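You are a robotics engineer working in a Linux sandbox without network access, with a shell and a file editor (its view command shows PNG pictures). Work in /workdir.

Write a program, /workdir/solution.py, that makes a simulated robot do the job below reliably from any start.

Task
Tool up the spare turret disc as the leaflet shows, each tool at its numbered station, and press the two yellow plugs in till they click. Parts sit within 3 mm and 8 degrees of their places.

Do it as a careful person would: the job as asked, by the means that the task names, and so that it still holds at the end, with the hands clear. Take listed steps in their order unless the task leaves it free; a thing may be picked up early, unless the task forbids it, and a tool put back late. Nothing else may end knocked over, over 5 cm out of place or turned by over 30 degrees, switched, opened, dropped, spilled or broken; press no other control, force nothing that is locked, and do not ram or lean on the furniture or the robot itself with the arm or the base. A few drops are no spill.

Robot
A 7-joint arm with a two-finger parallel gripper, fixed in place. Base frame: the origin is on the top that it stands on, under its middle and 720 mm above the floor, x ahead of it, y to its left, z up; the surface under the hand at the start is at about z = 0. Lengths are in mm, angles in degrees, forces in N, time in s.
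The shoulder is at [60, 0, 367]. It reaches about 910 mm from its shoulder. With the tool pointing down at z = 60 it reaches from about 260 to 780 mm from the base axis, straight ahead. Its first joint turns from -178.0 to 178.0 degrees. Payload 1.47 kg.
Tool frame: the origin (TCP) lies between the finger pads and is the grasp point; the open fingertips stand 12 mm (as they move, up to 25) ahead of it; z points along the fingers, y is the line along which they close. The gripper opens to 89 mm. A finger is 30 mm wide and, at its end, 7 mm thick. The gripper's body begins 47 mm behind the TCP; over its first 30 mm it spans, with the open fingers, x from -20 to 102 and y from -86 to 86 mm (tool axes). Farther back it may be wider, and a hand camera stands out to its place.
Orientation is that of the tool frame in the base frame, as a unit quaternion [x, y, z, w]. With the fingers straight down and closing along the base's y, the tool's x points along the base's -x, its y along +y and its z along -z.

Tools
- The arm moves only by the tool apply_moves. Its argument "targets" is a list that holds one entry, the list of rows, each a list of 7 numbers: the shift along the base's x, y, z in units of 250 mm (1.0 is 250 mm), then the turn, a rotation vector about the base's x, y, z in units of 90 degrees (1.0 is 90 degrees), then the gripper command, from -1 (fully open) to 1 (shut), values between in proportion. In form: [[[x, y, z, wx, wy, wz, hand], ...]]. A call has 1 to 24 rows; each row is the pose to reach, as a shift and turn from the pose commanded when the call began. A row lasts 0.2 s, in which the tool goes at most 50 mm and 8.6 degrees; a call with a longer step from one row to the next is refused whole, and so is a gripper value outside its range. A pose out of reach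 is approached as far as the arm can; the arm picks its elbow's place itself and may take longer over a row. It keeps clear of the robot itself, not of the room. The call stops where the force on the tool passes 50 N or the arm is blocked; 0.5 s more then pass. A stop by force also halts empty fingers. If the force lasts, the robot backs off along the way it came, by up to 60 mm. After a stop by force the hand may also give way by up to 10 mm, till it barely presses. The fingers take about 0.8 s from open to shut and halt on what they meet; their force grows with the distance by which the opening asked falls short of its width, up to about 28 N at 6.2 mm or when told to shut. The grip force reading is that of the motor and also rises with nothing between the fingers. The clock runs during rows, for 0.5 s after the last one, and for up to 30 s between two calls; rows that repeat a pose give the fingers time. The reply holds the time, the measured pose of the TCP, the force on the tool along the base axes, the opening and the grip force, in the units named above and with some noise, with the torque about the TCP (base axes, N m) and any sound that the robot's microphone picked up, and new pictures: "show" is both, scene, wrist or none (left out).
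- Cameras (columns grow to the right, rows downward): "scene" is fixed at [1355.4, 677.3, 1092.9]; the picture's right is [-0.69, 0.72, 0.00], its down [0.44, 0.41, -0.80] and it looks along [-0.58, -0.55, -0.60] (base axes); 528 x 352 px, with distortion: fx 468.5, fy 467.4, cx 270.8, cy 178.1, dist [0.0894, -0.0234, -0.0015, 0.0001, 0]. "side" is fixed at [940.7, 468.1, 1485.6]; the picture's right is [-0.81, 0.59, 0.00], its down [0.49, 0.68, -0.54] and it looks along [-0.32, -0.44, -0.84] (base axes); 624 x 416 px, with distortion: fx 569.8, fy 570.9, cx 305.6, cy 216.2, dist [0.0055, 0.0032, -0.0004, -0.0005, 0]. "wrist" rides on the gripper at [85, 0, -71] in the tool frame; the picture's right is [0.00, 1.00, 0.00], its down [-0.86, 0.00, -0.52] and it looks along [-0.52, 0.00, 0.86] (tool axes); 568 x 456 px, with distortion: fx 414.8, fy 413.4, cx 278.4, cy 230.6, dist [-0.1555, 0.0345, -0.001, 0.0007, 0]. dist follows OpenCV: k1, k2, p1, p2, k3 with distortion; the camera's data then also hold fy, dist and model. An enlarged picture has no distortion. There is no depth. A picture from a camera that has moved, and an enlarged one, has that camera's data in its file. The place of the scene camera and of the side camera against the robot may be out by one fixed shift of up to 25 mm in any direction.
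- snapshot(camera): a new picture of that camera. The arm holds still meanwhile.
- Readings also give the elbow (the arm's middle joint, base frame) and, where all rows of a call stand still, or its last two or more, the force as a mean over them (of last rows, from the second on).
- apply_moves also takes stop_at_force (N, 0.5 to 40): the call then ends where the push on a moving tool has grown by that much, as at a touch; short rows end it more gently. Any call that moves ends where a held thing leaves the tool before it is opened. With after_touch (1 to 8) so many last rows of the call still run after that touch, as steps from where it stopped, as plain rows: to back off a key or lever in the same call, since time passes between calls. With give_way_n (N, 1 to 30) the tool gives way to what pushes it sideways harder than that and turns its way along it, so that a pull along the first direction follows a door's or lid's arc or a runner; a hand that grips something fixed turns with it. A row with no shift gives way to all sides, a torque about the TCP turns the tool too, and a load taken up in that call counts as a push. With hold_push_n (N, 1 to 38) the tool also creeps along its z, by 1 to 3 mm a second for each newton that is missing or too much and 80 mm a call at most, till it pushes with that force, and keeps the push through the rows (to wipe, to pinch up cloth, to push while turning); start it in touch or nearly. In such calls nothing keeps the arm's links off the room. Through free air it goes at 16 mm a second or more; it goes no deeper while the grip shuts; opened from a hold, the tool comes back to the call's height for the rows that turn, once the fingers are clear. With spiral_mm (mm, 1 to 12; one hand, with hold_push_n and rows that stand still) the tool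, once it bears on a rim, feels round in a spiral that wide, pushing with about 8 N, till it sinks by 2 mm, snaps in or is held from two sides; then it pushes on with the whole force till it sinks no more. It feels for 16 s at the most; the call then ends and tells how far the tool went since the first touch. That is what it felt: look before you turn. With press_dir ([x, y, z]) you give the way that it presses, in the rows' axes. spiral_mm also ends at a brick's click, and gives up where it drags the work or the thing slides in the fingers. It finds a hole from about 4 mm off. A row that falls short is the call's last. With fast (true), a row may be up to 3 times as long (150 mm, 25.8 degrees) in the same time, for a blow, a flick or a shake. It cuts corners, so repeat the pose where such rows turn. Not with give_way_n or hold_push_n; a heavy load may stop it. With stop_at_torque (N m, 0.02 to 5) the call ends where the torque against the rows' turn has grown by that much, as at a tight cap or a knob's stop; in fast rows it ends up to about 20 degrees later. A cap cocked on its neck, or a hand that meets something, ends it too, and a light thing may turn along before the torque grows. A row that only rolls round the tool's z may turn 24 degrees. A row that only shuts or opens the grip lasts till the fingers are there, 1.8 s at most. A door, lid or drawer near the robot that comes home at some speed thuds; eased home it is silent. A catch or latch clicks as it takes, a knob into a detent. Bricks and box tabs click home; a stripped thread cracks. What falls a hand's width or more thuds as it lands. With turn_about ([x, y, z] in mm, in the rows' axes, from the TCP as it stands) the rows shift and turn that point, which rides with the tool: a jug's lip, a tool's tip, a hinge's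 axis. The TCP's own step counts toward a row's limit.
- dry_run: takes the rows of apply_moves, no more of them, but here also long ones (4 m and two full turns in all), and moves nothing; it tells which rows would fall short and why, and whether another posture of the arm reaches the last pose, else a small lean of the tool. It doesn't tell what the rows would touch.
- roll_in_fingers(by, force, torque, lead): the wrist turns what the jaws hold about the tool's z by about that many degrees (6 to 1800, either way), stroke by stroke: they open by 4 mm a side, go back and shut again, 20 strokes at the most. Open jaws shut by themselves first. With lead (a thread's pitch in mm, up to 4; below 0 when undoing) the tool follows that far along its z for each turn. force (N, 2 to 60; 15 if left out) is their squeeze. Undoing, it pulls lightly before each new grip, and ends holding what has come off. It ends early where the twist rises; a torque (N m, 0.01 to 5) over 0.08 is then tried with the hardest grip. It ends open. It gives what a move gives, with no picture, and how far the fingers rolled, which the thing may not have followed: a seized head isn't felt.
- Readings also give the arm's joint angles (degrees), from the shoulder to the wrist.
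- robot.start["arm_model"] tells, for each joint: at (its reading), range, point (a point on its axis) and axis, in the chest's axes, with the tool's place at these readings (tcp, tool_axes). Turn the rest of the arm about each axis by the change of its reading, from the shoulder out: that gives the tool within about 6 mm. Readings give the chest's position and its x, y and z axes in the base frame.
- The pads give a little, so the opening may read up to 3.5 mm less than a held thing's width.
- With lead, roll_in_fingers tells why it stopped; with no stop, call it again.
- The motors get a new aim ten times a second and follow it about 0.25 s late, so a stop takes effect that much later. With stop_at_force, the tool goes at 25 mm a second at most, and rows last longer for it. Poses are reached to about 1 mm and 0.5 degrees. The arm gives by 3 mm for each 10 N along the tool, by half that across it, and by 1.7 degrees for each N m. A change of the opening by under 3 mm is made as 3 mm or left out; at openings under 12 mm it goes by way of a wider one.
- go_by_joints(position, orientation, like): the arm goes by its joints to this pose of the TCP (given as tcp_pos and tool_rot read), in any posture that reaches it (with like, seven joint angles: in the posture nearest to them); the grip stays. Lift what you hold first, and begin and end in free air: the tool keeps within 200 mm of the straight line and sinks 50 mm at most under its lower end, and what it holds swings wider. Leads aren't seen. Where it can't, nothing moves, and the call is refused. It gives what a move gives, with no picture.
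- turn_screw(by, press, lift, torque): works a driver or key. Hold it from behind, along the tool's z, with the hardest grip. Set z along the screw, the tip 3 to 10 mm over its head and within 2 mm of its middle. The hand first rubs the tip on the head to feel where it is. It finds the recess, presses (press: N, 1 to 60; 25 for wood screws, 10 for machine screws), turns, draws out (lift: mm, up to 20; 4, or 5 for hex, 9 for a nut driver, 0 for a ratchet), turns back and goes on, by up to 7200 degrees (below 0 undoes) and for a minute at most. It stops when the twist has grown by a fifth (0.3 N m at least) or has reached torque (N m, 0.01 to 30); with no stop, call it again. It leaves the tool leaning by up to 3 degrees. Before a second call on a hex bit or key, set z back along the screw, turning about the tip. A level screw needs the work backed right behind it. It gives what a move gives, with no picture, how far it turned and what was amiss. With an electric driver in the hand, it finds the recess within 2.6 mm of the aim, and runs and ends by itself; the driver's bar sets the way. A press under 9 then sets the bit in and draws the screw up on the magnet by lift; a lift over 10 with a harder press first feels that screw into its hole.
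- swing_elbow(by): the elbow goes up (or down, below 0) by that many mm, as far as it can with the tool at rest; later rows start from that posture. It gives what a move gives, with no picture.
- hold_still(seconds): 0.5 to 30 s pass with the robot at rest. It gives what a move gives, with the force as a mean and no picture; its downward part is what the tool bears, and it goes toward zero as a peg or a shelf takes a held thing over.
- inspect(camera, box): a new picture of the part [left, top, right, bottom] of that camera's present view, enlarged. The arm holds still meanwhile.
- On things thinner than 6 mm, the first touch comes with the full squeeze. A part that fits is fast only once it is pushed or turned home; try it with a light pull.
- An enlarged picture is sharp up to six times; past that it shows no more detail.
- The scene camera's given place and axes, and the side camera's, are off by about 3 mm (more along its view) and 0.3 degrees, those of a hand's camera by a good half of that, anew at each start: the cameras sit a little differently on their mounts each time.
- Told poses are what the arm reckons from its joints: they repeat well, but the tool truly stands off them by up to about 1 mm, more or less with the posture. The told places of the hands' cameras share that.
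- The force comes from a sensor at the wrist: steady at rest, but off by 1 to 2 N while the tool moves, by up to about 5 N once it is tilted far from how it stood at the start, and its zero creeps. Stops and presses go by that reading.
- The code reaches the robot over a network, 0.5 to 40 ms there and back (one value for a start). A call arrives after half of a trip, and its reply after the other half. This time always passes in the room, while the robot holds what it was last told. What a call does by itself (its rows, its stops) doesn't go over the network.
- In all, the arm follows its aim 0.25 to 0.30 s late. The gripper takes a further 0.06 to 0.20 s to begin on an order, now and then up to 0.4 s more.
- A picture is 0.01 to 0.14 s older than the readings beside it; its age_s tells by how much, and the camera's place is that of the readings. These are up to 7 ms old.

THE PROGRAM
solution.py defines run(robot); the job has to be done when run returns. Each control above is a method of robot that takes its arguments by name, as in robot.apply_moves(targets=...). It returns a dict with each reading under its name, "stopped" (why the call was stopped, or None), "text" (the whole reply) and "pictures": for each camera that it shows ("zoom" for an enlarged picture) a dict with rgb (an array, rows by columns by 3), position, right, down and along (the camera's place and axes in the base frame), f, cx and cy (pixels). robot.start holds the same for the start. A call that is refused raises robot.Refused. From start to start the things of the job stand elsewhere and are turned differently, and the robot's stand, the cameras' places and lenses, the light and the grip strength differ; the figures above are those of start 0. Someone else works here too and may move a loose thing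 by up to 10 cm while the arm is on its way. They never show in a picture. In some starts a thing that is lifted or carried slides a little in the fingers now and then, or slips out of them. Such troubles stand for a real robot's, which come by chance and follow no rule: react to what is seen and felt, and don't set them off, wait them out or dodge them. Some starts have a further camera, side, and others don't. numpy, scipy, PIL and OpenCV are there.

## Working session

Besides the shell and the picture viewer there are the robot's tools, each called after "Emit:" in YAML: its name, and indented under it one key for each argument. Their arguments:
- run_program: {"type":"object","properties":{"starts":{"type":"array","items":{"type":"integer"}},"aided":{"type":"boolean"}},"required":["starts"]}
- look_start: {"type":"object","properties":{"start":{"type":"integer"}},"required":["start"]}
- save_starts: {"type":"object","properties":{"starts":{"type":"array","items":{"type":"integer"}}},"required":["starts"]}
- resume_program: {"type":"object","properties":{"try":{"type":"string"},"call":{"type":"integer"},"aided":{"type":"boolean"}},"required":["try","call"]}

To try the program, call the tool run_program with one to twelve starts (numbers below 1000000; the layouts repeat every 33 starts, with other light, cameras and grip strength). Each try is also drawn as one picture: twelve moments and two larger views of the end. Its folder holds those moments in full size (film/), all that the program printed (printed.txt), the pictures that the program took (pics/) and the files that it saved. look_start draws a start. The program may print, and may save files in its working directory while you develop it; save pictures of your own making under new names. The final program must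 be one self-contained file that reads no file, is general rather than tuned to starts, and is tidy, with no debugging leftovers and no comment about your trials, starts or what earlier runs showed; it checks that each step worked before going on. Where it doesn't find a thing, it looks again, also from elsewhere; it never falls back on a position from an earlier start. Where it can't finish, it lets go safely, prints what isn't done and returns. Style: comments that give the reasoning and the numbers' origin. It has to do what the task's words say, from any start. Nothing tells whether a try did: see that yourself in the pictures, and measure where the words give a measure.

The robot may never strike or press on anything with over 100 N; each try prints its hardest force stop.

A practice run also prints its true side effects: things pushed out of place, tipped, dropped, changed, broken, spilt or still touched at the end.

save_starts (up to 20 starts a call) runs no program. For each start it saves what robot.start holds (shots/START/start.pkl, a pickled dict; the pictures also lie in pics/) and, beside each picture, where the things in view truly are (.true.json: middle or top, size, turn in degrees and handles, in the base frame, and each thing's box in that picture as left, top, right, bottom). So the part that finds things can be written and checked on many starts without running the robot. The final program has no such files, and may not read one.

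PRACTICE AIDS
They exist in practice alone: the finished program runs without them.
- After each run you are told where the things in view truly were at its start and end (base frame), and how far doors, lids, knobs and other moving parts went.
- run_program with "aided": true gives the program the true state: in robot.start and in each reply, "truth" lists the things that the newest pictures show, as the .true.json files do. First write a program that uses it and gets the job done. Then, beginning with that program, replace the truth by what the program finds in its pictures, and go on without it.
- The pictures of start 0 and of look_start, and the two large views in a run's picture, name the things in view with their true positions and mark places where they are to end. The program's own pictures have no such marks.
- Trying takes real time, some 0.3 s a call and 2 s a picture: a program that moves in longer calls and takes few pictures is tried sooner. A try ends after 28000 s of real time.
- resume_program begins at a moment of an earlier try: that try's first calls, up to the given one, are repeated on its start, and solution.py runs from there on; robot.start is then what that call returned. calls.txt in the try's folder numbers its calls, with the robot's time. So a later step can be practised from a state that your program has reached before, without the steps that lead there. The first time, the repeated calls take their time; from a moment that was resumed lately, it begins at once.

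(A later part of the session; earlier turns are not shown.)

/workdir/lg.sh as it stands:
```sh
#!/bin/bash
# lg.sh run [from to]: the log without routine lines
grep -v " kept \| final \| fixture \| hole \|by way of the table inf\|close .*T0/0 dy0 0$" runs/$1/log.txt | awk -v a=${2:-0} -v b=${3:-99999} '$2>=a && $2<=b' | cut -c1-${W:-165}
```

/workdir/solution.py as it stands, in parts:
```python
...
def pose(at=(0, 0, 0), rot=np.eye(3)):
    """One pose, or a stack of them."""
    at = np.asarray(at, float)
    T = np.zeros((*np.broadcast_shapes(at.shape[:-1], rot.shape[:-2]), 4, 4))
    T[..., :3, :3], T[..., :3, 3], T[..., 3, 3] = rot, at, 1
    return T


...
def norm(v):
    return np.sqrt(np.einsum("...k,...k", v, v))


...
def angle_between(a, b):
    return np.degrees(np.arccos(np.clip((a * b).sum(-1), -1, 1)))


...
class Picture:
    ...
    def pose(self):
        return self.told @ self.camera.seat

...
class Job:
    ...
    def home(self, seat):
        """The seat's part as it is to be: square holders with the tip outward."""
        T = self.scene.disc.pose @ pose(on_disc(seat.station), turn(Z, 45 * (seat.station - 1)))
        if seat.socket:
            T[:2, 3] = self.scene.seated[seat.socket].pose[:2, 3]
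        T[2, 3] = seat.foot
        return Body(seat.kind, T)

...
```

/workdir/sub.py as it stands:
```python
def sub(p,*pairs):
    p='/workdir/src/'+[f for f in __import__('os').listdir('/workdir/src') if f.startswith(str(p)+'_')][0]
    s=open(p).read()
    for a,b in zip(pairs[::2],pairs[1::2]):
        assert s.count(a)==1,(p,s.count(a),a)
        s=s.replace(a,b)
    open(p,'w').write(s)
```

```bash
cd /workdir && cat src/50_plan.py
```

```text
# ------------------------------------------------------------------ planning

# Choices are ranked by a cost: 1 is about what leaning the hand by 60 degrees is worth.

def is_on(table, points):
    return table.shape.distance(place(inverse(table.pose), points * [1, 1, 0] - Z)) < 0


class Space:
    """The free room over the bench, with these bodies on it.  Nothing moves sideways below `floor`."""

    def __init__(self, kinematics, bodies, floor):
        self.kinematics, self.floor = kinematics, floor
        self.relief = lru_cache(lambda margin: Relief(bodies, margin))

    def lift_for_arm(self, joints):
        """How much too low the forearm is, taken as 110 mm thick."""
        return 55 - self.relief(55).room(self.kinematics.forearm(joints))

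    def lift_to_cross(self, tools, joints, cloud):
        """How much too low these poses are for moving sideways."""
        points = place(tools, cloud)
        return np.max([25 - self.relief(14).room(points), self.floor - points[..., 2].min(1),
                       self.lift_for_arm(joints) + 20], axis=0)

    def postures(self, tools, guess=None):
        """The postures for these poses and their costs, which rise toward the limits and are infinite beyond."""
        joints, reached = self.kinematics.solve(tools, guess)
        spare = np.minimum(joints - self.kinematics.low, self.kinematics.high - joints)
        cost = 0.4 * np.exp(-spare / 15).sum(1) + 0.3 * ((joints[:, [2, 4, 6]] / [60, 90, 160]) ** 2).sum(1)
        return joints, np.where(reached & (self.lift_for_arm(joints) < 0), cost, np.inf)

    def viewpoints(self, about, joints, random):
        """Two poses and postures from which the camera has a close and open view of a place, from two sides."""
        yaw, pitch, distance = grid(np.arange(0, 360, 20) + 20 * random.random(), range(-15, 61, 15), (235, 290, 370)).T
        cameras = hand_rot(yaw, pitch) @ CAMERA_MOUNT[:3, :3]
        backs = -cameras[:, :, 2]
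        tools = pose(about + backs * distance[:, None], cameras) @ inverse(CAMERA_MOUNT)
        postures, cost = self.postures(tools)
        cost[self.lift_to_cross(tools, postures, hand_shape(OPEN).shell[::3]) > 0] = np.inf
        sights = about + ring(15, 0, n=6)[:, None] + backs[:, None, None] * np.arange(50, 235, 12)[:, None]
        cost += 4 * (self.relief(3).room(sights) < 0).mean(1) + distance / 70 + abs(angle_between(backs, Z) - 32) / 25
        for _ in range(2):
            k = np.argmin(cost + abs(postures - joints).max(1) / 100)
            if np.isfinite(cost[k]):
                joints = postures[k]
                yield tools[k], joints
                cost += np.maximum(42 - angle_between(backs, backs[k]), 0) / 8

    def free_spots(self, table, near):
        """A few places on the table, well apart, with room all round and in easy reach."""
        spots = cells_over((-700, -700), (700, 700), 20).reshape(-1, 2)
        spots = np.column_stack([spots, np.zeros(len(spots))])
        spots = spots[is_on(table, spots + ring(90, 0, n=8)[:, None]).all(0)]
        crowding = sum((self.relief(14).under(spots[:, None] + ring(r, 0)) > 1).mean(1) * weight
                       for r, weight in ((15, 1000), (40, 1000), (65, 10), (90, 3), (130, 1)))
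        cost = crowding + abs(norm((spots - self.kinematics.shoulder)[:, :2]) - 450) / 150 + norm(spots - near) / 500
        for _ in range(3):
            spot = spots[cost.argmin()]
            yield spot
            cost[norm(spots - spot) < 120] += 100


@lru_cache(None)
def grasps_on(kind, hold):
    """Poses of the tool in the part's frame that take it by this hold, and the cost of each.

    A good grasp has its contact spread wide, near the pads' middle and near the part's centre of weight,
    and does not show the part to the camera end on, for it would then hide both its foot and its hole.
    """
    frame = pose(hold.points.mean(0), swing(Y, hold.axis))
    contacts, outside = place(inverse(frame), hold.points), place(inverse(frame), kind.shell)
    proud = thinned(outside[abs(outside[:, 1]) > hold.width / 2 + 0.6] * [1, 0, 1], 2)
    weight = place(inverse(frame), kind.skin[0].mean(0)) * [1, 0, 1]
    across, _, along = abs(contacts).max(0)
    tips = grid(*(np.arange(-n, n + 1) * step for n, step in ((7, 2 + across / 10), (0, 0), (11, 1.5 + along / 11))))
    poses, costs = [], []
    for yaw, pitch in grid([0] if kind.turned and hold.axis is Y else [0, 180], np.arange(-180, 180, 7.5)):
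        R = hand_rot(yaw, pitch)
        on_pad, beside = ((points - tips[:, None]) @ R for points in (contacts, proud))
        # The pads are 30 by 38 mm; their outer 1.5 mm are not counted on.
        touching = (abs(on_pad[..., 0]) < 13.5) & (abs(on_pad[..., 2] + 19) < 17.5)
        good = (touching.sum(1) >= 4) & ~((abs(beside[..., 0]) < 16.5) & (beside[..., 2] < 1.5)).any(1)
        share = touching[good] / touching[good].sum(1, keepdims=True)
        centre = share @ contacts
        spread = 1.5 + (share * norm(contacts - centre[:, None])).sum(1)
        x, _, z = ((centre - tips[good]) @ R).T
        costs.append((4 + 0.08 * norm(centre - weight)) / spread + (x / 20) ** 2 + ((z + 15) / 22) ** 2)
        poses.append(frame @ pose(tips[good] - finger_tip(hold.width) * R[:, 2], R))
    poses = np.concatenate(poses)
    off_axis = angle_between(unit(place(poses, CAMERA_MOUNT[:3, 3]) - kind.middle), Z)
    return poses, np.concatenate(costs) + 0.7 * np.exp(-(off_axis / 14) ** 2)


@dataclass
class Reach:
    """The hand at a part: its pose and posture, its opening when off the part, and how far it stops short."""
    part: Body
    tool: np.ndarray
    joints: np.ndarray
    gap: float
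    short: float


class Site:
    """A part where it is or is to be, and how well the hand can get at it there with each grasp.

    With `may_drop` the hand may let go that much above: the part is in its hole by then and slides home.
    """
    # Play between finger and part, room kept round other things, and the cost of making do with so little.
    FITS = [(9, 7, 0.0), (5, 3, 0.4), (2.5, 1, 1.5)]
    STEEPEST = 68

    def __init__(self, space, part, may_drop=0, headroom=1.5):
        self.space, self.part, self.may_drop, self.headroom = space, part, may_drop, headroom
        self.itself = Relief([part], 1)
        self.known = {}

    def frames(self, hold):
        """The part's pose, and those that a turned part can as well be thought to have."""
        rolls = np.zeros(1)
        if self.part.shape.turned and hold.axis is Y:
            up = self.part.pose[2, :3]
            rolls = np.arange(0, 360, 15) if abs(up[2]) > 0.97 else heading(up) + np.array([0, 180])
        return self.part.pose @ pose(rot=turn(Z, rolls))

    def lean_cost(self, tools):
        """The hand comes straight down, so the fingers have to close along a fairly level line."""
        lean = angle_between(tools[..., :3, 2], -Z)
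        return np.where((lean < self.STEEPEST) & (abs(tools[..., 2, 1]) < 0.55), (lean / 60) ** 2, np.inf)

    def least_costs(self, hold):
        """What each grasp costs here at the very least."""
        frames = self.frames(hold)
        tools = frames[::len(frames) // 4 or 1, None] @ grasps_on(self.part.shape, hold)[0]
        tips = place(tools, grid((-15, 15), [0], [finger_tip(hold.width)]))
        return np.where(tips[..., 2].min(-1) > 1, self.lean_cost(tools), np.inf).min(0)

    def shortfall(self, tools, width, gap, margin, mind_part=True):
        """How much higher each pose would have to be for the hand to keep its headroom over other things."""
        hand = hand_shape(round(gap))
        short = np.zeros(len(tools))
        for cloud in (hand.corners, hand.shell):
            left = np.flatnonzero(short <= self.may_drop)
            for some in in_lots(left, 50):
                points = place(tools[some], cloud)
                # The tips swing forward as they close.
                ahead = max(finger_tip(width) - finger_tip(gap), 0) * tools[some, None, :3, 2]
                short[some] = np.maximum(self.headroom - self.space.relief(margin).room(points + ahead), 0)
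                short[some[mind_part & (self.itself.room(points) < 0)]] = np.inf
        return short

    def rate(self, hold, numbers):
        """The cost here of each of these grasps, and the reach that goes with it."""
        new = [k for k in numbers if (hold, k) not in self.known]
        if new:
            frames = self.frames(hold)
            tools = (frames @ grasps_on(self.part.shape, hold)[0][new, None]).reshape(-1, 4, 4)
            lean = self.lean_cost(tools)
            fit, short, gap = np.full((3, len(tools)), np.inf)
            overhang = 26 * abs(tools[:, 2, 1]).min()  # of a slanting side over the pad that is to go under it
            for play, margin, cost in self.FITS:
                left = np.flatnonzero(np.isfinite(lean) & (fit > cost))
                opening = min(hold.width + 2 * (play + overhang), OPEN)
                above = self.shortfall(tools[left], hold.width, opening, margin)
                costs = np.where(above <= self.may_drop, cost + 0.1 * above, np.inf)
                better = costs < fit[left]
                fit[left[better]], short[left[better]], gap[left[better]] = costs[better], above[better], opening
            left, joints = np.flatnonzero(np.isfinite(fit)), np.zeros((len(tools), 7))
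            if len(left):
                joints[left], cost = self.space.postures(raised(tools[left], short[left]))
                fit[left] += lean[left] + np.maximum(cost, self.space.postures(raised(tools[left], 80), joints[left])[1])
            for k, j in zip(new, fit.reshape(len(new), -1).argmin(1) + len(frames) * np.arange(len(new))):
                part = Body(self.part.shape, frames[j % len(frames)])
                self.known[hold, k] = fit[j], Reach(part, tools[j], joints[j], gap[j], short[j])
        return [self.known[hold, k] for k in numbers]


@dataclass
class Transfer:
    cost: float
    hold: Hold = None
    start: Reach = None
    end: Reach = None


def best_transfer(start, end, whim, most=9.0):
    """The cheapest way to take a part from one site to another in one grasp.

    Grasps are tried in the order of their least costs, till no better one can come.  `whim` adds
    to the costs, so that a second attempt need not repeat the first.
    """
    best = Transfer(most)
    for hold in start.part.shape.holds:
        own = grasps_on(start.part.shape, hold)[1]
        own = own + whim(len(own))
        least = own + start.least_costs(hold) + end.least_costs(hold) + 0.3
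        order = np.argsort(least)[:np.isfinite(least).sum()]
        while len(order) and least[order[0]] < best.cost:
            size = 24 if best.hold else 60
            numbers, order = order[:size], order[size:]
            starts = {k: rated for k, rated in zip(numbers, start.rate(hold, numbers)) if own[k] + rated[0] < best.cost}
            for (k, (there, taking)), (cost, leaving) in zip(starts.items(), end.rate(hold, list(starts))):
                if own[k] + there + cost < best.cost:
                    best = Transfer(own[k] + there + cost, hold, taking, leaving)
            if best.hold and len(order) and least[order[0]] > best.cost - 1.0:
                break
    return best if best.hold else Transfer(np.inf)


def best_shove(space, part, table, whim):
    """How the shut fingers can push a part to where it lies freer: their first pose, its posture and their shift.

    None if there is no such way.
    """
    def crowding(clouds):
        return sum((space.relief(margin).under(clouds) > clouds[..., 2] + 3).mean(-1) for margin in (7, 14, 25))

    points, heart = place(part.pose, part.shape.shell), place(part.pose, part.shape.heart)
    ways, lengths = grid(heading(part.pose[:3, 2]) + np.arange(0, 360, 15), (35, 60, 95, 140, 190)).T
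    alongs = turn(Z, ways) @ X
    shifts = alongs * lengths[:, None]
    crowded = crowding(points + shifts[:, None])
    costs = 2 * crowded + lengths / 100 + whim(len(ways)) + norm(heart + shifts - space.kinematics.shoulder) / 300
    useful = (crowded <= 0.6 * crowding(points)) & is_on(table, heart + shifts + 50 * alongs)
    hand, itself = hand_shape(0).shell, Relief([part], 2)
    for k in sorted(np.flatnonzero(useful), key=costs.take):
        path = np.linspace(0, 1, 18)[:, None, None] * (shifts[k] + 8 * alongs[k])
        if space.relief(-4).room(points + path).min() < -4:
            continue
        # The fingers are 30 mm thick either way.  They start 8 mm behind it and pass 3 mm over what it lies on.
        behind = heart + (((points - heart) @ alongs[k]).min() - 23) * alongs[k]
        behind[2] = max(points[:, 2].min(), 0) + 3 + finger_tip(0)
        for aside in (0, 6, -6, 12, -12):
            tools = pose(behind + aside * np.cross(Z, alongs[k]), hand_rot(ways[k] + np.arange(0, 360, 90)))
            joints, cost = space.postures(tools)
            for further in (pose(shifts[k]) @ tools, raised(tools, 80)):
                cost += space.postures(further, joints)[1]
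            for j in np.argsort(cost)[:np.isfinite(cost).sum()]:
                cloud = place(tools[j], hand)
                if itself.room(cloud) > 0 and space.relief(1).room(cloud + path).min() > 0:
                    return tools[j], joints[j], path[-1, 0]
    return None
```

```bash
cd /workdir && W=200 ./lg.sh 033_start55 44 150 | grep -v kept; awk '$1>=36 && $1<=46' runs/033_start55/moves.txt | cut -c1-220
```

```text
 35   79.8     close sleeve [154 -87  19] e[0.1 -0.5 0.0] T0/0 dy0 (626.37 0.98 0.74)
 35   79.8 direct inf
 35   79.8 by way of the table 2.68 4.68
 35   79.8 grasp 28 [14.4 0.0 41.2] lean 30.00 30.00 gap 38.00 46.00 short 0.00 [-18 14 -9 168 -26 27 -2] [-78 48 -1 95 -2 66 -3]
 38   86.6 hover [-0.5 0.3 0.0] 0.73 0.98 249.44 brass [154.0, -87.0, 19.0] y-67 T0
 42   95.5 gap 27.70 [-0.3 -0.0 0.4]
 43   96.8   .. stopped in row 4: the held thing left the tool; the commanded pose is now the measured one
 43   96.8 TROUBLE the sleeve slipped out of the fingers
 49  103.8     close sleeve [183 -87  13] e[0.3 -0.1 -0.1] T80/81 dy0 (1431.94 0.88 0.73)
 49  103.8 ==== plug at station 4
 53  111.1     close sleeve [183 -87  13] e[0.1 -0.1 -0.5] T80/81 dy0 (1647.38 0.91 0.77)
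 53  111.1 direct inf
 53  111.1 by way of the table 2.95 4.95
 53  111.1 grasp 20 [-19.8 -0.0 13.2] lean 28.19 28.50 gap 30.00 38.00 short 0.00 [-14 17 -12 168 -24 22 -3] [-96 41 9 114 20 47 31]
 55  116.7 hover [-0.6 0.4 -0.0] 0.69 0.94 874.08 brass [183.0, -87.0, 13.0] y-87 T81
 59  125.9 gap 19.40 [0.7 0.0 0.3]
 63  133.0 held (0.77 (0.56 592.51)) choice 0 1.00 moved [-0.6 -0.3 -0.1] -0.78 ERR [-0.2 0.7 0.4] T81/82
 67  140.0 ==== plug at station 4
 72  148.3     close plug [ 618 -240   39] e[-0.4 -0.8 -0.4] T0/0 dy0 (986.54 0.90 0.82)
 72  148.3 direct 1.52
 72  148.3 grasp 18 [0.0 0.0 46.2] lean 0.00 0.00 gap 36.00 36.00 short 0.00 [-23 47 0 92 0 40 -1] [-59 12 0 155 0 14 1]
 36   85.6 4 [-90.9 -22.5 -41.1] [-1.5 14.8 -11.5]  -> [168.1, -87.1, 131.7] [1.5, 1.1, 0.1] 37.6 [-28 -16 6 172 -12 53 -14]
 37   86.6 2 [0.3 -0.1 -10.5] [-0.5 -0.0 -0.3]  -> [168.0, -86.7, 121.0] [1.4, 0.8, 0.1] 37.6 [-29 -13 6 172 -14 49 -13]
 39   87.7 1 [-0.1 -0.2 -14.8] [-0.1 0.2 0.1] {'stop_at_force': 7} -> [168.7, -87.1, 106.4] [1.5, 0.9, 0.2] 37.6 [-30 -8 6 172 -16 45 -10]
 40   91.1 14 [-0.4 0.1 -32.6] [0.1 -0.1 0.1] {'stop_at_force': 7} -> [168.2, -86.9, 73.5] [1.6, 0.9, 0.2] 37.6 [-31 3 6 170 -23 36 -4]
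 41   94.4 14 [-0.3 -0.0 -32.3] [0.1 -0.1 0.2] {'stop_at_force': 7} -> [168.4, -87.4, 41.4] [1.3, 0.9, 0.2] 37.6 [-33 14 4 168 -34 29 4]
 42   95.5 1 [0.0 0.0 0.0] [0.0 0.0 0.0]  -> [168.3, -87.4, 41.5] [1.8, 1.0, 0.7] 27.7 [-34 14 4 168 -34 29 4]
 43   96.8 4 [0.0 0.0 35.0] [-0.0 0.0 0.0]  -> [167.6, -87.2, 76.4] [1.3, 0.7, -0.1] 0.0 [-34 2 9 171 -23 36 -5] stopped in row 4: the held thing left the tool; the commanded pose is now the measured one
 44   98.3 5 [0.0 0.0 50.0] [-0.0 0.0 0.0]  -> [167.7, -87.3, 126.0] [1.4, 1.0, 0.0] 0.0 [-31 -15 9 172 -12 50 -14]
 45   99.3 2 [0.0 0.0 20.2] [-0.0 0.0 0.0]  -> [167.4, -86.5, 146.8] [1.4, 0.8, -0.1] 63.8 [-30 -21 8 172 -10 57 -17]
 46  101.3 7 [41.6 -40.4 -0.1] [-4.5 -14.1 -36.5]  -> [209.7, -128.0, 146.3] [0.6, 0.0, -0.2] 88.9 [-39 -20 -0 170 -2 46 -2]
```

```bash
cd /workdir && for r in runs/02[3-7]_* runs/03[0-3]_*; do awk -v r=$r '/ grasp /{g=$0} /slipped out/{print r, substr($0,1,70); print "      ", substr(g,1,100)}' $r/log.txt; done
```

```text
runs/023_start10 160  259.1 TROUBLE the round holder slipped out of the fingers
       153  243.4 grasp 40 [0.2 0.0 57.4] lean 15.00 15.00 gap 58.00 58.00 short 3.02 [-25 76 4 44 7 48 136
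runs/023_start10 380  615.2 TROUBLE the thread tap slipped out of the fingers
       373  600.0 grasp 12 [-0.0 0.0 68.6] lean 0.00 0.00 gap 30.00 30.00 short 0.00 [-99 8 0 165 0 8 44] [
runs/023_start2 132  255.3 TROUBLE the square holder slipped out of the fingers
       126  243.6 grasp 36 [1.0 0.0 59.4] lean 0.00 0.00 gap 54.00 54.00 short 0.00 [-115 29 -0 129 -0 21 6
runs/023_start7 340  545.8 TROUBLE the countersink slipped out of the fingers
       333  529.1 grasp 25.00 [1.2 0.0 79.1] lean 7.50 7.50 gap 43.00 43.00 short 0.00 [-132 10 0 156 1 22 
runs/024_start16 319  524.6 TROUBLE the countersink slipped out of the fingers
       313  510.8 grasp 25.00 [1.2 0.0 79.1] lean 7.50 7.50 gap 43.00 43.00 short 0.00 [-96 30 0 121 1 37 4
runs/024_start23 165  272.2 TROUBLE the round holder slipped out of the fingers
       160  263.1 grasp 40 [0.9 0.0 58.0] lean 7.50 7.50 gap 58.00 58.00 short 1.09 [43 66 0 60 0 46 -1] [1
runs/024_start23 311  523.5 TROUBLE the sleeve slipped out of the fingers
       303  505.9 grasp 28 [10.0 -0.0 48.5] lean 0.00 0.00 gap 46.00 46.00 short 5.82 [-32 13 -0 170 0 -3 2
runs/025_start27 299  494.2 TROUBLE the sleeve slipped out of the fingers
       293  481.6 grasp 28 [3.2 -0.0 54.1] lean 7.50 7.50 gap 46.00 46.00 short 1.23 [-91 6 -0 172 -0 10 -0
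runs/025_start30 152  255.7 TROUBLE the round holder slipped out of the fingers
       146  241.8 grasp 40 [-0.9 0.0 58.0] lean 7.50 7.50 gap 58.00 58.00 short 1.09 [-11 61 -2 67 -4 58 -3
runs/025_start30 205  343.6 TROUBLE the round holder slipped out of the fingers
       199  333.3 grasp 40 [8.9 0.0 57.1] lean 45.13 45.00 gap 58.00 58.00 short 3.92 [-40 71 25 89 -13 -16
runs/025_start31  90  157.9 TROUBLE the square holder slipped out of the fingers
        83  141.6 grasp 36 [1.0 0.0 59.4] lean 0.00 0.00 gap 54.00 54.00 short 0.00 [-3 36 0 117 0 28 -134]
runs/025_start31 104  188.5 TROUBLE the square holder slipped out of the fingers
        99  174.0 grasp 42 [1.0 -33.4 58.6] lean 30.00 30.00 gap 60.00 60.00 short 2.86 [-24 77 -11 49 -15 
runs/025_start31 324  573.5 TROUBLE the sleeve slipped out of the fingers
       318  560.3 grasp 28 [1.2 0.0 48.2] lean 7.50 7.50 gap 46.00 46.00 short 7.29 [-114 10 -1 170 -1 8 -1
runs/025_start32 202  383.9 TROUBLE the round holder slipped out of the fingers
       195  369.6 grasp 40 [-0.9 -0.0 58.0] lean 7.50 7.50 gap 58.00 58.00 short 1.09 [-25 14 3 157 7 16 15
runs/025_start32 355  638.5 TROUBLE the spot drill slipped out of the fingers
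       343  617.1 grasp 12 [-0.0 -0.0 61.9] lean 0.00 0.00 gap 30.00 30.00 short 6.50 [-101 10 -0 164 -0 6 
runs/027_start33 114  225.9 TROUBLE the square holder slipped out of the fingers
       108  211.9 grasp 36 [-3.0 -0.0 56.5] lean 0.00 0.00 gap 54.00 54.00 short 1.27 [-35 50 -0 89 -0 41 -
runs/027_start39 307  535.5 TROUBLE the countersink slipped out of the fingers
       302  524.6 grasp 25.00 [1.2 0.0 79.1] lean 7.50 7.50 gap 43.00 43.00 short 0.00 [-116 23 -1 134 -2 3
runs/030_start51 237  444.7 TROUBLE the square holder slipped out of the fingers
       229  418.9 grasp 36 [16.2 0.0 53.3] lean 7.50 7.50 gap 54.00 54.00 short 0.00 [-18 77 -1 41 -2 55 23
runs/030_start53 273  496.3 TROUBLE the round holder slipped out of the fingers
       266  480.8 grasp 40 [0.0 0.0 58.3] lean 0.00 0.00 gap 58.00 58.00 short 0.00 [3 40 0 110 0 31 4] [3 
runs/030_start53 332  614.5 TROUBLE the round holder slipped out of the fingers
       327  601.6 grasp 40 [0.0 0.0 58.3] lean 0.00 0.00 gap 58.00 58.00 short 0.00 [48 17 -0 153 -0 9 4] [
runs/030_start53 395  734.3 TROUBLE the round holder slipped out of the fingers
       388  715.6 grasp 40 [11.0 0.0 34.4] lean 52.50 37.50 gap 58.00 58.00 short 0.00 [33 63 -25 90 -45 45
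runs/030_start53 587 1060.3 TROUBLE the thread tap slipped out of the fingers
       579 1045.1 grasp 12 [25.6 -0.0 62.0] lean 30.29 60.00 gap 30.00 30.00 short 6.99 [-92 41 13 146 -18 
runs/030_start54  73  150.2 TROUBLE the thread tap slipped out of the fingers
        62  126.1 grasp 12 [23.2 0.0 57.5] lean 37.50 52.50 gap 30.00 30.00 short 0.00 [-97 26 -1 137 -3 55
runs/030_start54 274  506.7 TROUBLE the round holder slipped out of the fingers
       267  490.9 grasp 40 [2.0 0.0 58.3] lean 0.00 0.00 gap 58.00 58.00 short 0.00 [-50 35 0 118 0 27 -3] 
runs/030_start55 558 1000.1 TROUBLE the twist drill slipped out of the fingers
       551  981.3 grasp 12 [-25.0 -0.0 55.1] lean 22.48 67.50 gap 30.00 30.00 short 0.00 [-98 42 -1 110 -3 
runs/032_start55 478  755.8 TROUBLE the round holder slipped out of the fingers
       471  744.6 grasp 40 [10.7 -0.0 55.0] lean 30.24 60.00 gap 58.00 58.00 short 3.40 [5 40 -1 153 2 -43 
runs/032_start55 521  821.0 TROUBLE the sleeve slipped out of the fingers
       516  808.2 grasp 28 [0.0 0.0 46.5] lean 0.00 0.00 gap 46.00 46.00 short 7.77 [-80 30 0 132 0 18 -5] 
runs/033_start55  43   96.8 TROUBLE the sleeve slipped out of the fingers
        35   79.8 grasp 28 [14.4 0.0 41.2] lean 30.00 30.00 gap 38.00 46.00 short 0.00 [-18 14 -9 168 -26 2
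runs/033_start59 286  502.0 TROUBLE the round holder slipped out of the fingers
       278  483.8 grasp 40 [11.0 0.0 37.3] lean 52.50 37.50 gap 58.00 58.00 short 0.00 [56 66 -30 144 31 -4awk: fatal: cannot open file `runs/031_start0/log.txt' for reading: No such file or directory
```

```bash
cd /workdir && cat src/10_geom.py; cat build.sh
```

```text
import itertools
import re
from collections import Counter
from dataclasses import dataclass, field
from functools import cached_property, lru_cache, partial

import cv2
import numpy as np
from scipy.spatial.transform import Rotation, Slerp

# Lengths are in mm, angles in degrees, forces in N.  A pose is a 4x4 matrix.

# ------------------------------------------------------------------ geometry

X, Y, Z = np.eye(3)


def pose(at=(0, 0, 0), rot=np.eye(3)):
    """One pose, or a stack of them."""
    at = np.asarray(at, float)
    T = np.zeros((*np.broadcast_shapes(at.shape[:-1], rot.shape[:-2]), 4, 4))
    T[..., :3, :3], T[..., :3, 3], T[..., 3, 3] = rot, at, 1
    return T


def turn(axis, angle=1.0):
    """The rotation about `axis` by `angle` times its length; either may be a stack."""
    vector = np.asarray(axis, float) * np.asarray(angle, float)[..., None]
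    return Rotation.from_rotvec(vector.reshape(-1, 3), degrees=True).as_matrix().reshape(*vector.shape, 3)


def rotation_vector(R):
    return Rotation.from_matrix(R).as_rotvec(degrees=True)


def swing(a, b):
    """The least rotation that takes the unit vector a to b."""
    axis = np.cross(a, b)
    return turn(unit(axis) if norm(axis) > 1e-6 else Y, angle_between(a, b))


def inverse(T):
    back = np.swapaxes(T[..., :3, :3], -1, -2)
    return pose(-(back @ T[..., :3, 3:])[..., 0], back)


def place(T, points):
    """Points as the pose, or each pose of a stack, puts them."""
    points = np.asarray(points, float)
    if points.ndim == 1:
        return T[..., :3, :3] @ points + T[..., :3, 3]
    return points @ np.swapaxes(T[..., :3, :3], -1, -2) + T[..., None, :3, 3]


def nudged(T, about, twist):
    """The pose turned round the point `about` by the rotation vector twist[3:] and shifted by twist[:3]."""
    R = turn(twist[..., 3:])
    return pose(about + twist[..., :3] - (R @ about[..., None])[..., 0], R) @ T


def raised(T, by):
    return pose(np.multiply.outer(by, Z)) @ T


def norm(v):
    return np.sqrt(np.einsum("...k,...k", v, v))


def unit(v):
    return v / np.maximum(norm(v), 1e-9)[..., None]


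def angle_between(a, b):
    return np.degrees(np.arccos(np.clip((a * b).sum(-1), -1, 1)))


def heading(v):
    return np.degrees(np.arctan2(v[..., 1], v[..., 0]))


def wrap(angle):
    return (angle + 180) % 360 - 180


def grid(*axes):
    return np.array(list(itertools.product(*axes)), float)


def in_lots(items, size):
    """Splits an array evenly, so that what is worked out for each lot stays small."""
    return np.array_split(items, -(-len(items) // size)) if len(items) else []


def thinned(points, cell):
    """The first of the points in each cell of a grid."""
    return points[np.unique(points // cell, axis=0, return_index=True)[1]]


def ring(radius, z, at=(0, 0), n=24):
    a = (np.arange(n) + 0.5) * 2 * np.pi / n
    return np.column_stack([at[0] + radius * np.cos(a), at[1] + radius * np.sin(a), np.full(n, z)])


def spread_directions(n):
    """Unit vectors spread evenly over the sphere, on a golden-angle spiral."""
    z, a = 1 - (2 * np.arange(n) + 1) / n, np.arange(n) * np.pi * (3 - 5 ** 0.5)
    return np.column_stack([np.sqrt(1 - z * z) * np.cos(a), np.sqrt(1 - z * z) * np.sin(a), z])


DIRECTIONS = spread_directions(160)


class Piece:
    """A convex solid: a skin over a stack of rings, each counter-clockwise from above.

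    `paints` names the finish of the bottom, of each band between two rings, and of the top.
    """
    bulge = 1.0

    def __init__(self, rings, paints):
        self.rings = rings = np.asarray(rings, float)
        paints = [paints] * (len(rings) + 1) if isinstance(paints, str) else paints
        ahead = np.roll(rings, -1, axis=1)
        quads = np.stack([rings[:-1], ahead[:-1], ahead[1:], rings[1:]], axis=2)
        self.normals = unit(np.cross(ahead[1:] - rings[:-1], rings[1:] - ahead[:-1]))
        self.caps = [unit(np.cross(r[1] - r[0], r[2] - r[1])) * s for r, s in ((rings[0], -1), (rings[-1], 1))]
        self.faces = [(rings[0][::-1], self.caps[0], paints[0]), (rings[-1], self.caps[1], paints[-1])]
        for band, normals, paint in zip(quads, self.normals, paints[1:]):
            self.faces += [(quad, normal, paint) for quad, normal in zip(band, normals)]
        self.planes = np.array([[*normal, -normal @ corners[0]] for corners, normal, _ in self.faces])
        self.paints = np.array([PAINT[paint] for *_, paint in self.faces])
        self.corners = rings.reshape(-1, 3)
        self.middle = self.corners.mean(0)
        self.radius = norm(self.corners - self.middle).max()

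    def distance(self, points):
        """Signed distance; too small off the edges, which errs on the safe side."""
        return (self.planes[:, :3] @ points.reshape(-1, 3).T + self.planes[:, 3:]).max(0).reshape(points.shape[:-1])

    def crossings(self, starts, rays, inset=0):
        """After how many of its lengths each ray goes in through each face's plane, and is out of the piece again."""
        rate = self.planes[:, :3] @ np.atleast_2d(rays).T + 1e-12
        reach = -(self.planes[:, :3] @ np.atleast_2d(starts).T + self.planes[:, 3:] + inset) / rate
        return np.where(rate < 0, reach, -np.inf), np.where(rate > 0, reach, np.inf).min(0)

    def cast(self, starts, rays):
        """How many of its lengths each ray goes till it meets the piece (inf if never), and each face's plane."""
        entries, far = self.crossings(starts, rays)
        near = entries.max(0)
        return np.where((near < far) & (near > 0), near, np.inf), entries

    def edges(self):
        """Each edge's two ends and the normals of the two faces that meet there."""
        count = self.rings.shape[1]
        around = [np.tile(self.caps[0], (count, 1)), *self.normals, np.tile(self.caps[1], (count, 1))]
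        for k, corners in enumerate(self.rings):
            corners = corners + (corners - corners.mean(0)) * (self.bulge - 1)
            yield from zip(corners, np.roll(corners, -1, axis=0), around[k], around[k + 1])
        for k, normals in enumerate(self.normals):
            yield from zip(self.rings[k], self.rings[k + 1], normals, np.roll(normals, 1, axis=0))


class Lathe(Piece):
    """A convex turned solid, from its outline as (radius, height) pairs."""
    bulge = 1 / np.cos(np.pi / 24)  # puts the middles of a ring's 24 sides on the true circle

    def __init__(self, outline, paints, at=(0, 0)):
        super().__init__([ring(r, z, at) for r, z in outline], paints)
        self.at = at
        outline = np.array(outline, float)
        out = unit(np.diff(outline, axis=0)[:, ::-1] * [1, -1])
        self.lines = [(*n, -n @ p) for n, p in zip(out, outline)]
        self.low, self.high = outline[0, 1], outline[-1, 1]

    def distance(self, points):
        r, z = np.hypot(points[..., 0] - self.at[0], points[..., 1] - self.at[1]), points[..., 2]
        d = np.maximum(self.low - z, z - self.high)
        for nr, nz, offset in self.lines:
            d = np.maximum(d, nr * r + nz * z + offset)
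        return d


def prism(outline, low, high, paints):
    return Piece([[(x, y, z) for x, y in outline] for z in (low, high)], paints)


def rectangle(xs, ys, z):
    return [(xs[0], ys[0], z), (xs[1], ys[0], z), (xs[1], ys[1], z), (xs[0], ys[1], z)]


def block(xs, ys, zs, paints):
    return Piece([rectangle(xs, ys, z) for z in zs], paints)


@dataclass
class Mark:
    """A round patch on an upper face: a screw head, a chamfer or, with a depth, a hole."""
    at: tuple
    radius: float
    paint: str
    depth: float = 0

    def covers(self, points):
        off = points - self.at
        return (norm(off[..., :2]) < self.radius) & (abs(off[..., 2]) < 1)


class Shape:
    """Convex pieces and marks, with the points on their edges and faces that pictures are matched to."""

    def __init__(self, pieces, marks=(), step=2.5):
        self.pieces, self.marks, self.step = pieces, marks, step
        self.corners = np.vstack([p.corners for p in pieces])
        self.middle = (self.corners.min(0) + self.corners.max(0)) / 2
        self.radius = norm(self.corners - self.middle).max()

    def distance(self, points):
        return np.min([p.distance(points) for p in self.pieces], axis=0)

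    def hidden(self, points, ways):
        """Which points the shape itself hides from someone looking back along `ways`."""
        crossings = (piece.crossings(points, ways, inset=0.25) for piece in self.pieces)
        return np.any([entries.max(0, initial=1.2) < far for entries, far in crossings], axis=0)

    def marked(self, points, paints):
        for mark in self.marks:
            paints = np.where(mark.covers(points), PAINT[mark.paint], paints)
        return paints

    def surface(self, count, paints):
        """Evenly strewn points of the outside: places, normals, paints, and the area that each stands for."""
        fans = [(corners[0], b, c, normal, np.full(3, PAINT[paint])) for piece in self.pieces
                for corners, normal, paint in piece.faces if paint in paints for b, c in zip(corners[1:], corners[2:])]
        a, b, c, normals, paints = np.array(fans).transpose(1, 0, 2)
        areas = np.cumsum(norm(np.cross(b - a, c - a))) / 2
        along = (np.arange(count) + 0.5) / count * areas[-1]
        k = np.searchsorted(areas, along)
        out = np.sqrt((areas[k] - along) / np.diff(areas, prepend=0)[k])[:, None]
        across = (np.arange(count) * 0.618034 % 1)[:, None]
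        points = a[k] + out * ((b - a)[k] + across * (c - b)[k])
        keep = self.distance(points + 0.3 * normals[k]) > 0
        paints = self.marked(points, paints[k, 0].astype(int))
        return points[keep], normals[k][keep], paints[keep], areas[-1] / count

    @cached_property
    def skin(self):
        """The surface points, and for each of DIRECTIONS the area that they show to it unhidden."""
        points, normals, paints, area = self.surface(520, set(PAINT) - {"any"})
        return points, normals, paints, area * ~np.array([self.hidden(points, way) for way in DIRECTIONS])

    @cached_property
    def shell(self):
        """Points along the edges and over the faces, too close for a drill to pass, for telling what it would touch."""
        edges = [np.linspace(a, b, int(norm(b - a) / 4) + 2) for piece in self.pieces for a, b, *_ in piece.edges()]
        points = thinned(np.vstack([self.corners, *edges, thinned(self.surface(9000, PAINT)[0], 8)]), 3)
        return points[self.distance(points) > -0.5]

    @cached_property
    def edge_rows(self):
        edges = [edge for piece in self.pieces if piece.faces[1][2] != "any" for edge in piece.edges()]
        for mark in self.marks:
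            rim = ring(mark.radius * Lathe.bulge, mark.at[2], mark.at)
            edges += [(a, b, Z, Z) for a, b in zip(rim, np.roll(rim, -1, axis=0))]
        rows = []
        for a, b, one, other in edges:
            length = norm(b - a)
            count = int(length / self.step + 0.71) or 1
            # Facets of a round face meet at 15 degrees; they show as an edge only in outline.
            crease = not 1e-3 < angle_between(one, other) < 20
            rows += [[*(a + (b - a) * (k + 0.5) / count), *((b - a) / length), *one, *other, crease, length / count]
                     for k in range(count)]
        return np.array(rows)

    def seen_edges(self, eye):
        """Points, directions and lengths of the edges that show from `eye`, in the shape's frame."""
        rows = self.edge_rows
        ways = unit(eye - rows[:, :3])
        one, other = (ways * rows[:, 6:9]).sum(1), (ways * rows[:, 9:12]).sum(1)
        shows = (one * other < 0) | ((rows[:, 12] > 0) & (np.maximum(one, other) > 0))
        rows, ways = rows[shows], ways[shows]
        rows = rows[~self.hidden(rows[:, :3], ways)]
        return rows[:, :3], rows[:, 3:6], rows[:, 13]


@dataclass(eq=False)
class Body:
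    """A shape at a pose.  A body that has moved is replaced by a new one."""
    shape: Shape
    pose: np.ndarray
    agreement: float = 1.0  # how well the pictures bore it out
    patches: dict = field(default_factory=dict)

    @property
    def middle(self):
        return place(self.pose, self.shape.middle)

    def patch(self, margin):
        """Its height on a 1 mm grid, widened by `margin` (narrowed if below 0), and that grid's first cell."""
        if 0 not in self.patches:
            corners = place(self.pose, self.shape.corners)[:, :2]
            low, high = np.floor(corners.min(0)).astype(int), np.ceil(corners.max(0)).astype(int) + 1
            sky = 1000.0
            starts = place(inverse(self.pose), np.dstack([*np.mgrid[low[0]:high[0], low[1]:high[1]], np.full(high - low, sky)]))
            down = -self.pose[2, :3]
            fall = np.concatenate([np.min([piece.cast(some, down)[0] for piece in self.shape.pieces], axis=0)
                                   for some in in_lots(starts.reshape(-1, 3), 4000)]).reshape(high - low).clip(max=sky)
            heights = sky - fall
            for mark in self.shape.marks:
                heights[mark.covers(starts + fall[..., None] * down)] -= mark.depth
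            self.patches[0] = heights.astype(np.float32), low
        if margin not in self.patches:
            (heights, low), pad = self.patches[0], abs(margin)
            brush = cv2.getStructuringElement(cv2.MORPH_ELLIPSE, (2 * pad + 1,) * 2)
            self.patches[margin] = (cv2.dilate if margin > 0 else cv2.erode)(np.pad(heights, pad), brush), low - pad
        return self.patches[margin]


class Relief:
    """The height of some bodies over the table.

    Near things the hand only ever moves straight up and down, so whatever is above it is clear all the way.
    """

    def __init__(self, bodies, margin=0):
        patches = [body.patch(margin) for body in bodies if body.shape.corners[:, 2].max() > 0]  # all but the table
        bounds = np.array([end for patch, low in patches for end in (low, low + patch.shape)] or [(0, 0)])
        self.low = bounds.min(0) - 1  # a rim of bare table stands for all that lies outside
        self.heights = np.zeros(bounds.max(0) + 1 - self.low, np.float32)
        for patch, low in patches:
            there = self.heights[tuple(map(slice, low - self.low, low - self.low + patch.shape))]
            np.maximum(there, patch, out=there)

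    def under(self, points):
        cells = [(points[..., k] + (0.5 - self.low[k])).astype(int) for k in (0, 1)]
        return self.heights.take(np.ravel_multi_index(cells, self.heights.shape, mode="clip"))

    def room(self, points):
        """How far a cloud of points, or each of a stack, can sink before it touches."""
        return (points[..., 2] - self.under(points)).min(-1)
#!/bin/bash
# build.sh dev | final
cd /workdir
if [ "$1" = final ]; then cat src/[0-8][05]_*.py | grep -v '#dev$' > solution.py
else cat src/[0-9][05]_*.py > solution.py; fi
python3 -c "compile(open('solution.py').read(),'solution.py','exec')" && wc -l solution.py
```

```bash
cd /workdir && grep -l CRASH runs/0[23]*/log.txt; cat > e1.py <<'EOF'
from sub import sub
sub(60, '''        """Counts as seated the loose parts that are seen to be home, within the task's 3 mm and 8 degrees."""''',
'''        """Counts as seated the loose parts that are seen to be home, within the task's 3 mm and 8 degrees.

        Heights are seen least well, and get 4.5 mm: a part that is so far in its hole slides home by itself.
        """''',
'''                    axes = [2] if seat.kind.turned else [0, 2]
                    if norm(part.middle - home.middle) < 2.8 and angle_between(part.pose.T[axes, :3], home.pose.T[axes, :3]).max() < 6:
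''','''                    axes, off = [2] if seat.kind.turned else [0, 2], part.middle - home.middle
                    askew = angle_between(part.pose.T[axes, :3], home.pose.T[axes, :3]).max()
                    if norm(off[:2]) < 2.8 and abs(off[2]) < 4.5 and askew < 6:
''',
'''                return abs(left) < 2.5 and short < 2.5''','''                return abs(left) < 3 and short < 2.5''',
'''            if arm.tool[2, 3] < top + 1.5:
                break''','''            if arm.clicks > clicks or arm.tool[2, 3] < top + 1.5:
                break''',
'''(2.5 if arm.clicks > clicks else 1.5)''','''(3.5 if arm.clicks > clicks else 2)''')
EOF
python3 e1.py; ./build.sh final; awk 'length>120{print FILENAME":"FNR": "length}' solution.py | wc -l; awk 'length>120' solution.py; python3 -m pyflakes solution.py 2>&1 | head
```

```text
runs/023_start3/log.txt
2127 solution.py
17
            starts = place(inverse(self.pose), np.dstack([*np.mgrid[low[0]:high[0], low[1]:high[1]], np.full(high - low, sky)]))
        flat = cv2.undistortPointsIter(pixels.astype(float), lens, self.dist, None, None, (cv2.TERM_CRITERIA_COUNT, 20, 0))
        self.rays = np.float32(np.dstack([flat.reshape(self.height, self.width, 2), np.ones((self.height, self.width))]))
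        rgb = cv2.remap(self.smooth, np.float32(self.pixels(points)), None, cv2.INTER_LINEAR, None, cv2.BORDER_REPLICATE)
        spots = np.float32(pixels[:, None] + steps[:, None] * across[:, None] + beside * across[:, None, ::-1] * [1, -1])
        profile += cv2.remap(picture.smooth, spots[..., 0], spots[..., 1], cv2.INTER_LINEAR, None, cv2.BORDER_REPLICATE) / 3
    tilts[:, 3:] = 0.3 * np.vstack([np.radians(np.cross(place(inverse(CAMERA_MOUNT), (-15, 0, 10)), np.eye(3))).T, np.eye(3)])
        fitted, matched, _ = fit_edges(Body(body.shape, raised(fitted.pose, sunk)), windows, (3, 3, 0, 0, 0, 3), (7, 5, 3, 2))
            strip = T[:3, 3] + np.arange(8, 0.3 * tool.shape.length)[:, None, None] * axis + np.arange(-4, 5)[:, None] * aside
        rows = pose(np.column_stack([np.interp(stops, gone, c) for c in way[:, :3, 3].T]), Slerp(gone, rots)(stops).as_matrix())
                fit[left] += lean[left] + np.maximum(cost, self.space.postures(raised(tools[left], 80), joints[left])[1])
        """A part is let go only when 12 mm of it are in the hole.  The hand aims 2.5 mm too deep, to feel the bottom."""
                     for yaw in range(0, 360, 360 if kind.turned and rest[2, 2] > 0.99 else 45) if rest[2, 2] > 0.99 or abs(rest[2, 2]) < 0.6]
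        arm.follow(tool, pace=SLOW if reach.gap < transfer.hold.width + 17 else 0.86, stop_at_force=7)  # slowly if it is narrow
        slack = np.column_stack([np.kron(np.eye(2), tool[:3, :3])[:, :4] * (0.8, 0.4, 0.8, 0.3), 1.5 * slide, 2 * swung])
        for down, angle in [*grid(downs, (0, -6, 6, -13, 13, -22, 22, -33, 33)), *grid([0], (-45, 45, -60, 60, -75, 75))]:
        T = pose(spot, turn(Z, heading(spot - shoulder) - heading(T[:3, 3] - shoulder)) @ T[:3, :3]) @ pose(-arm.held.shape.middle)
python3.13: No module named pyflakes
```

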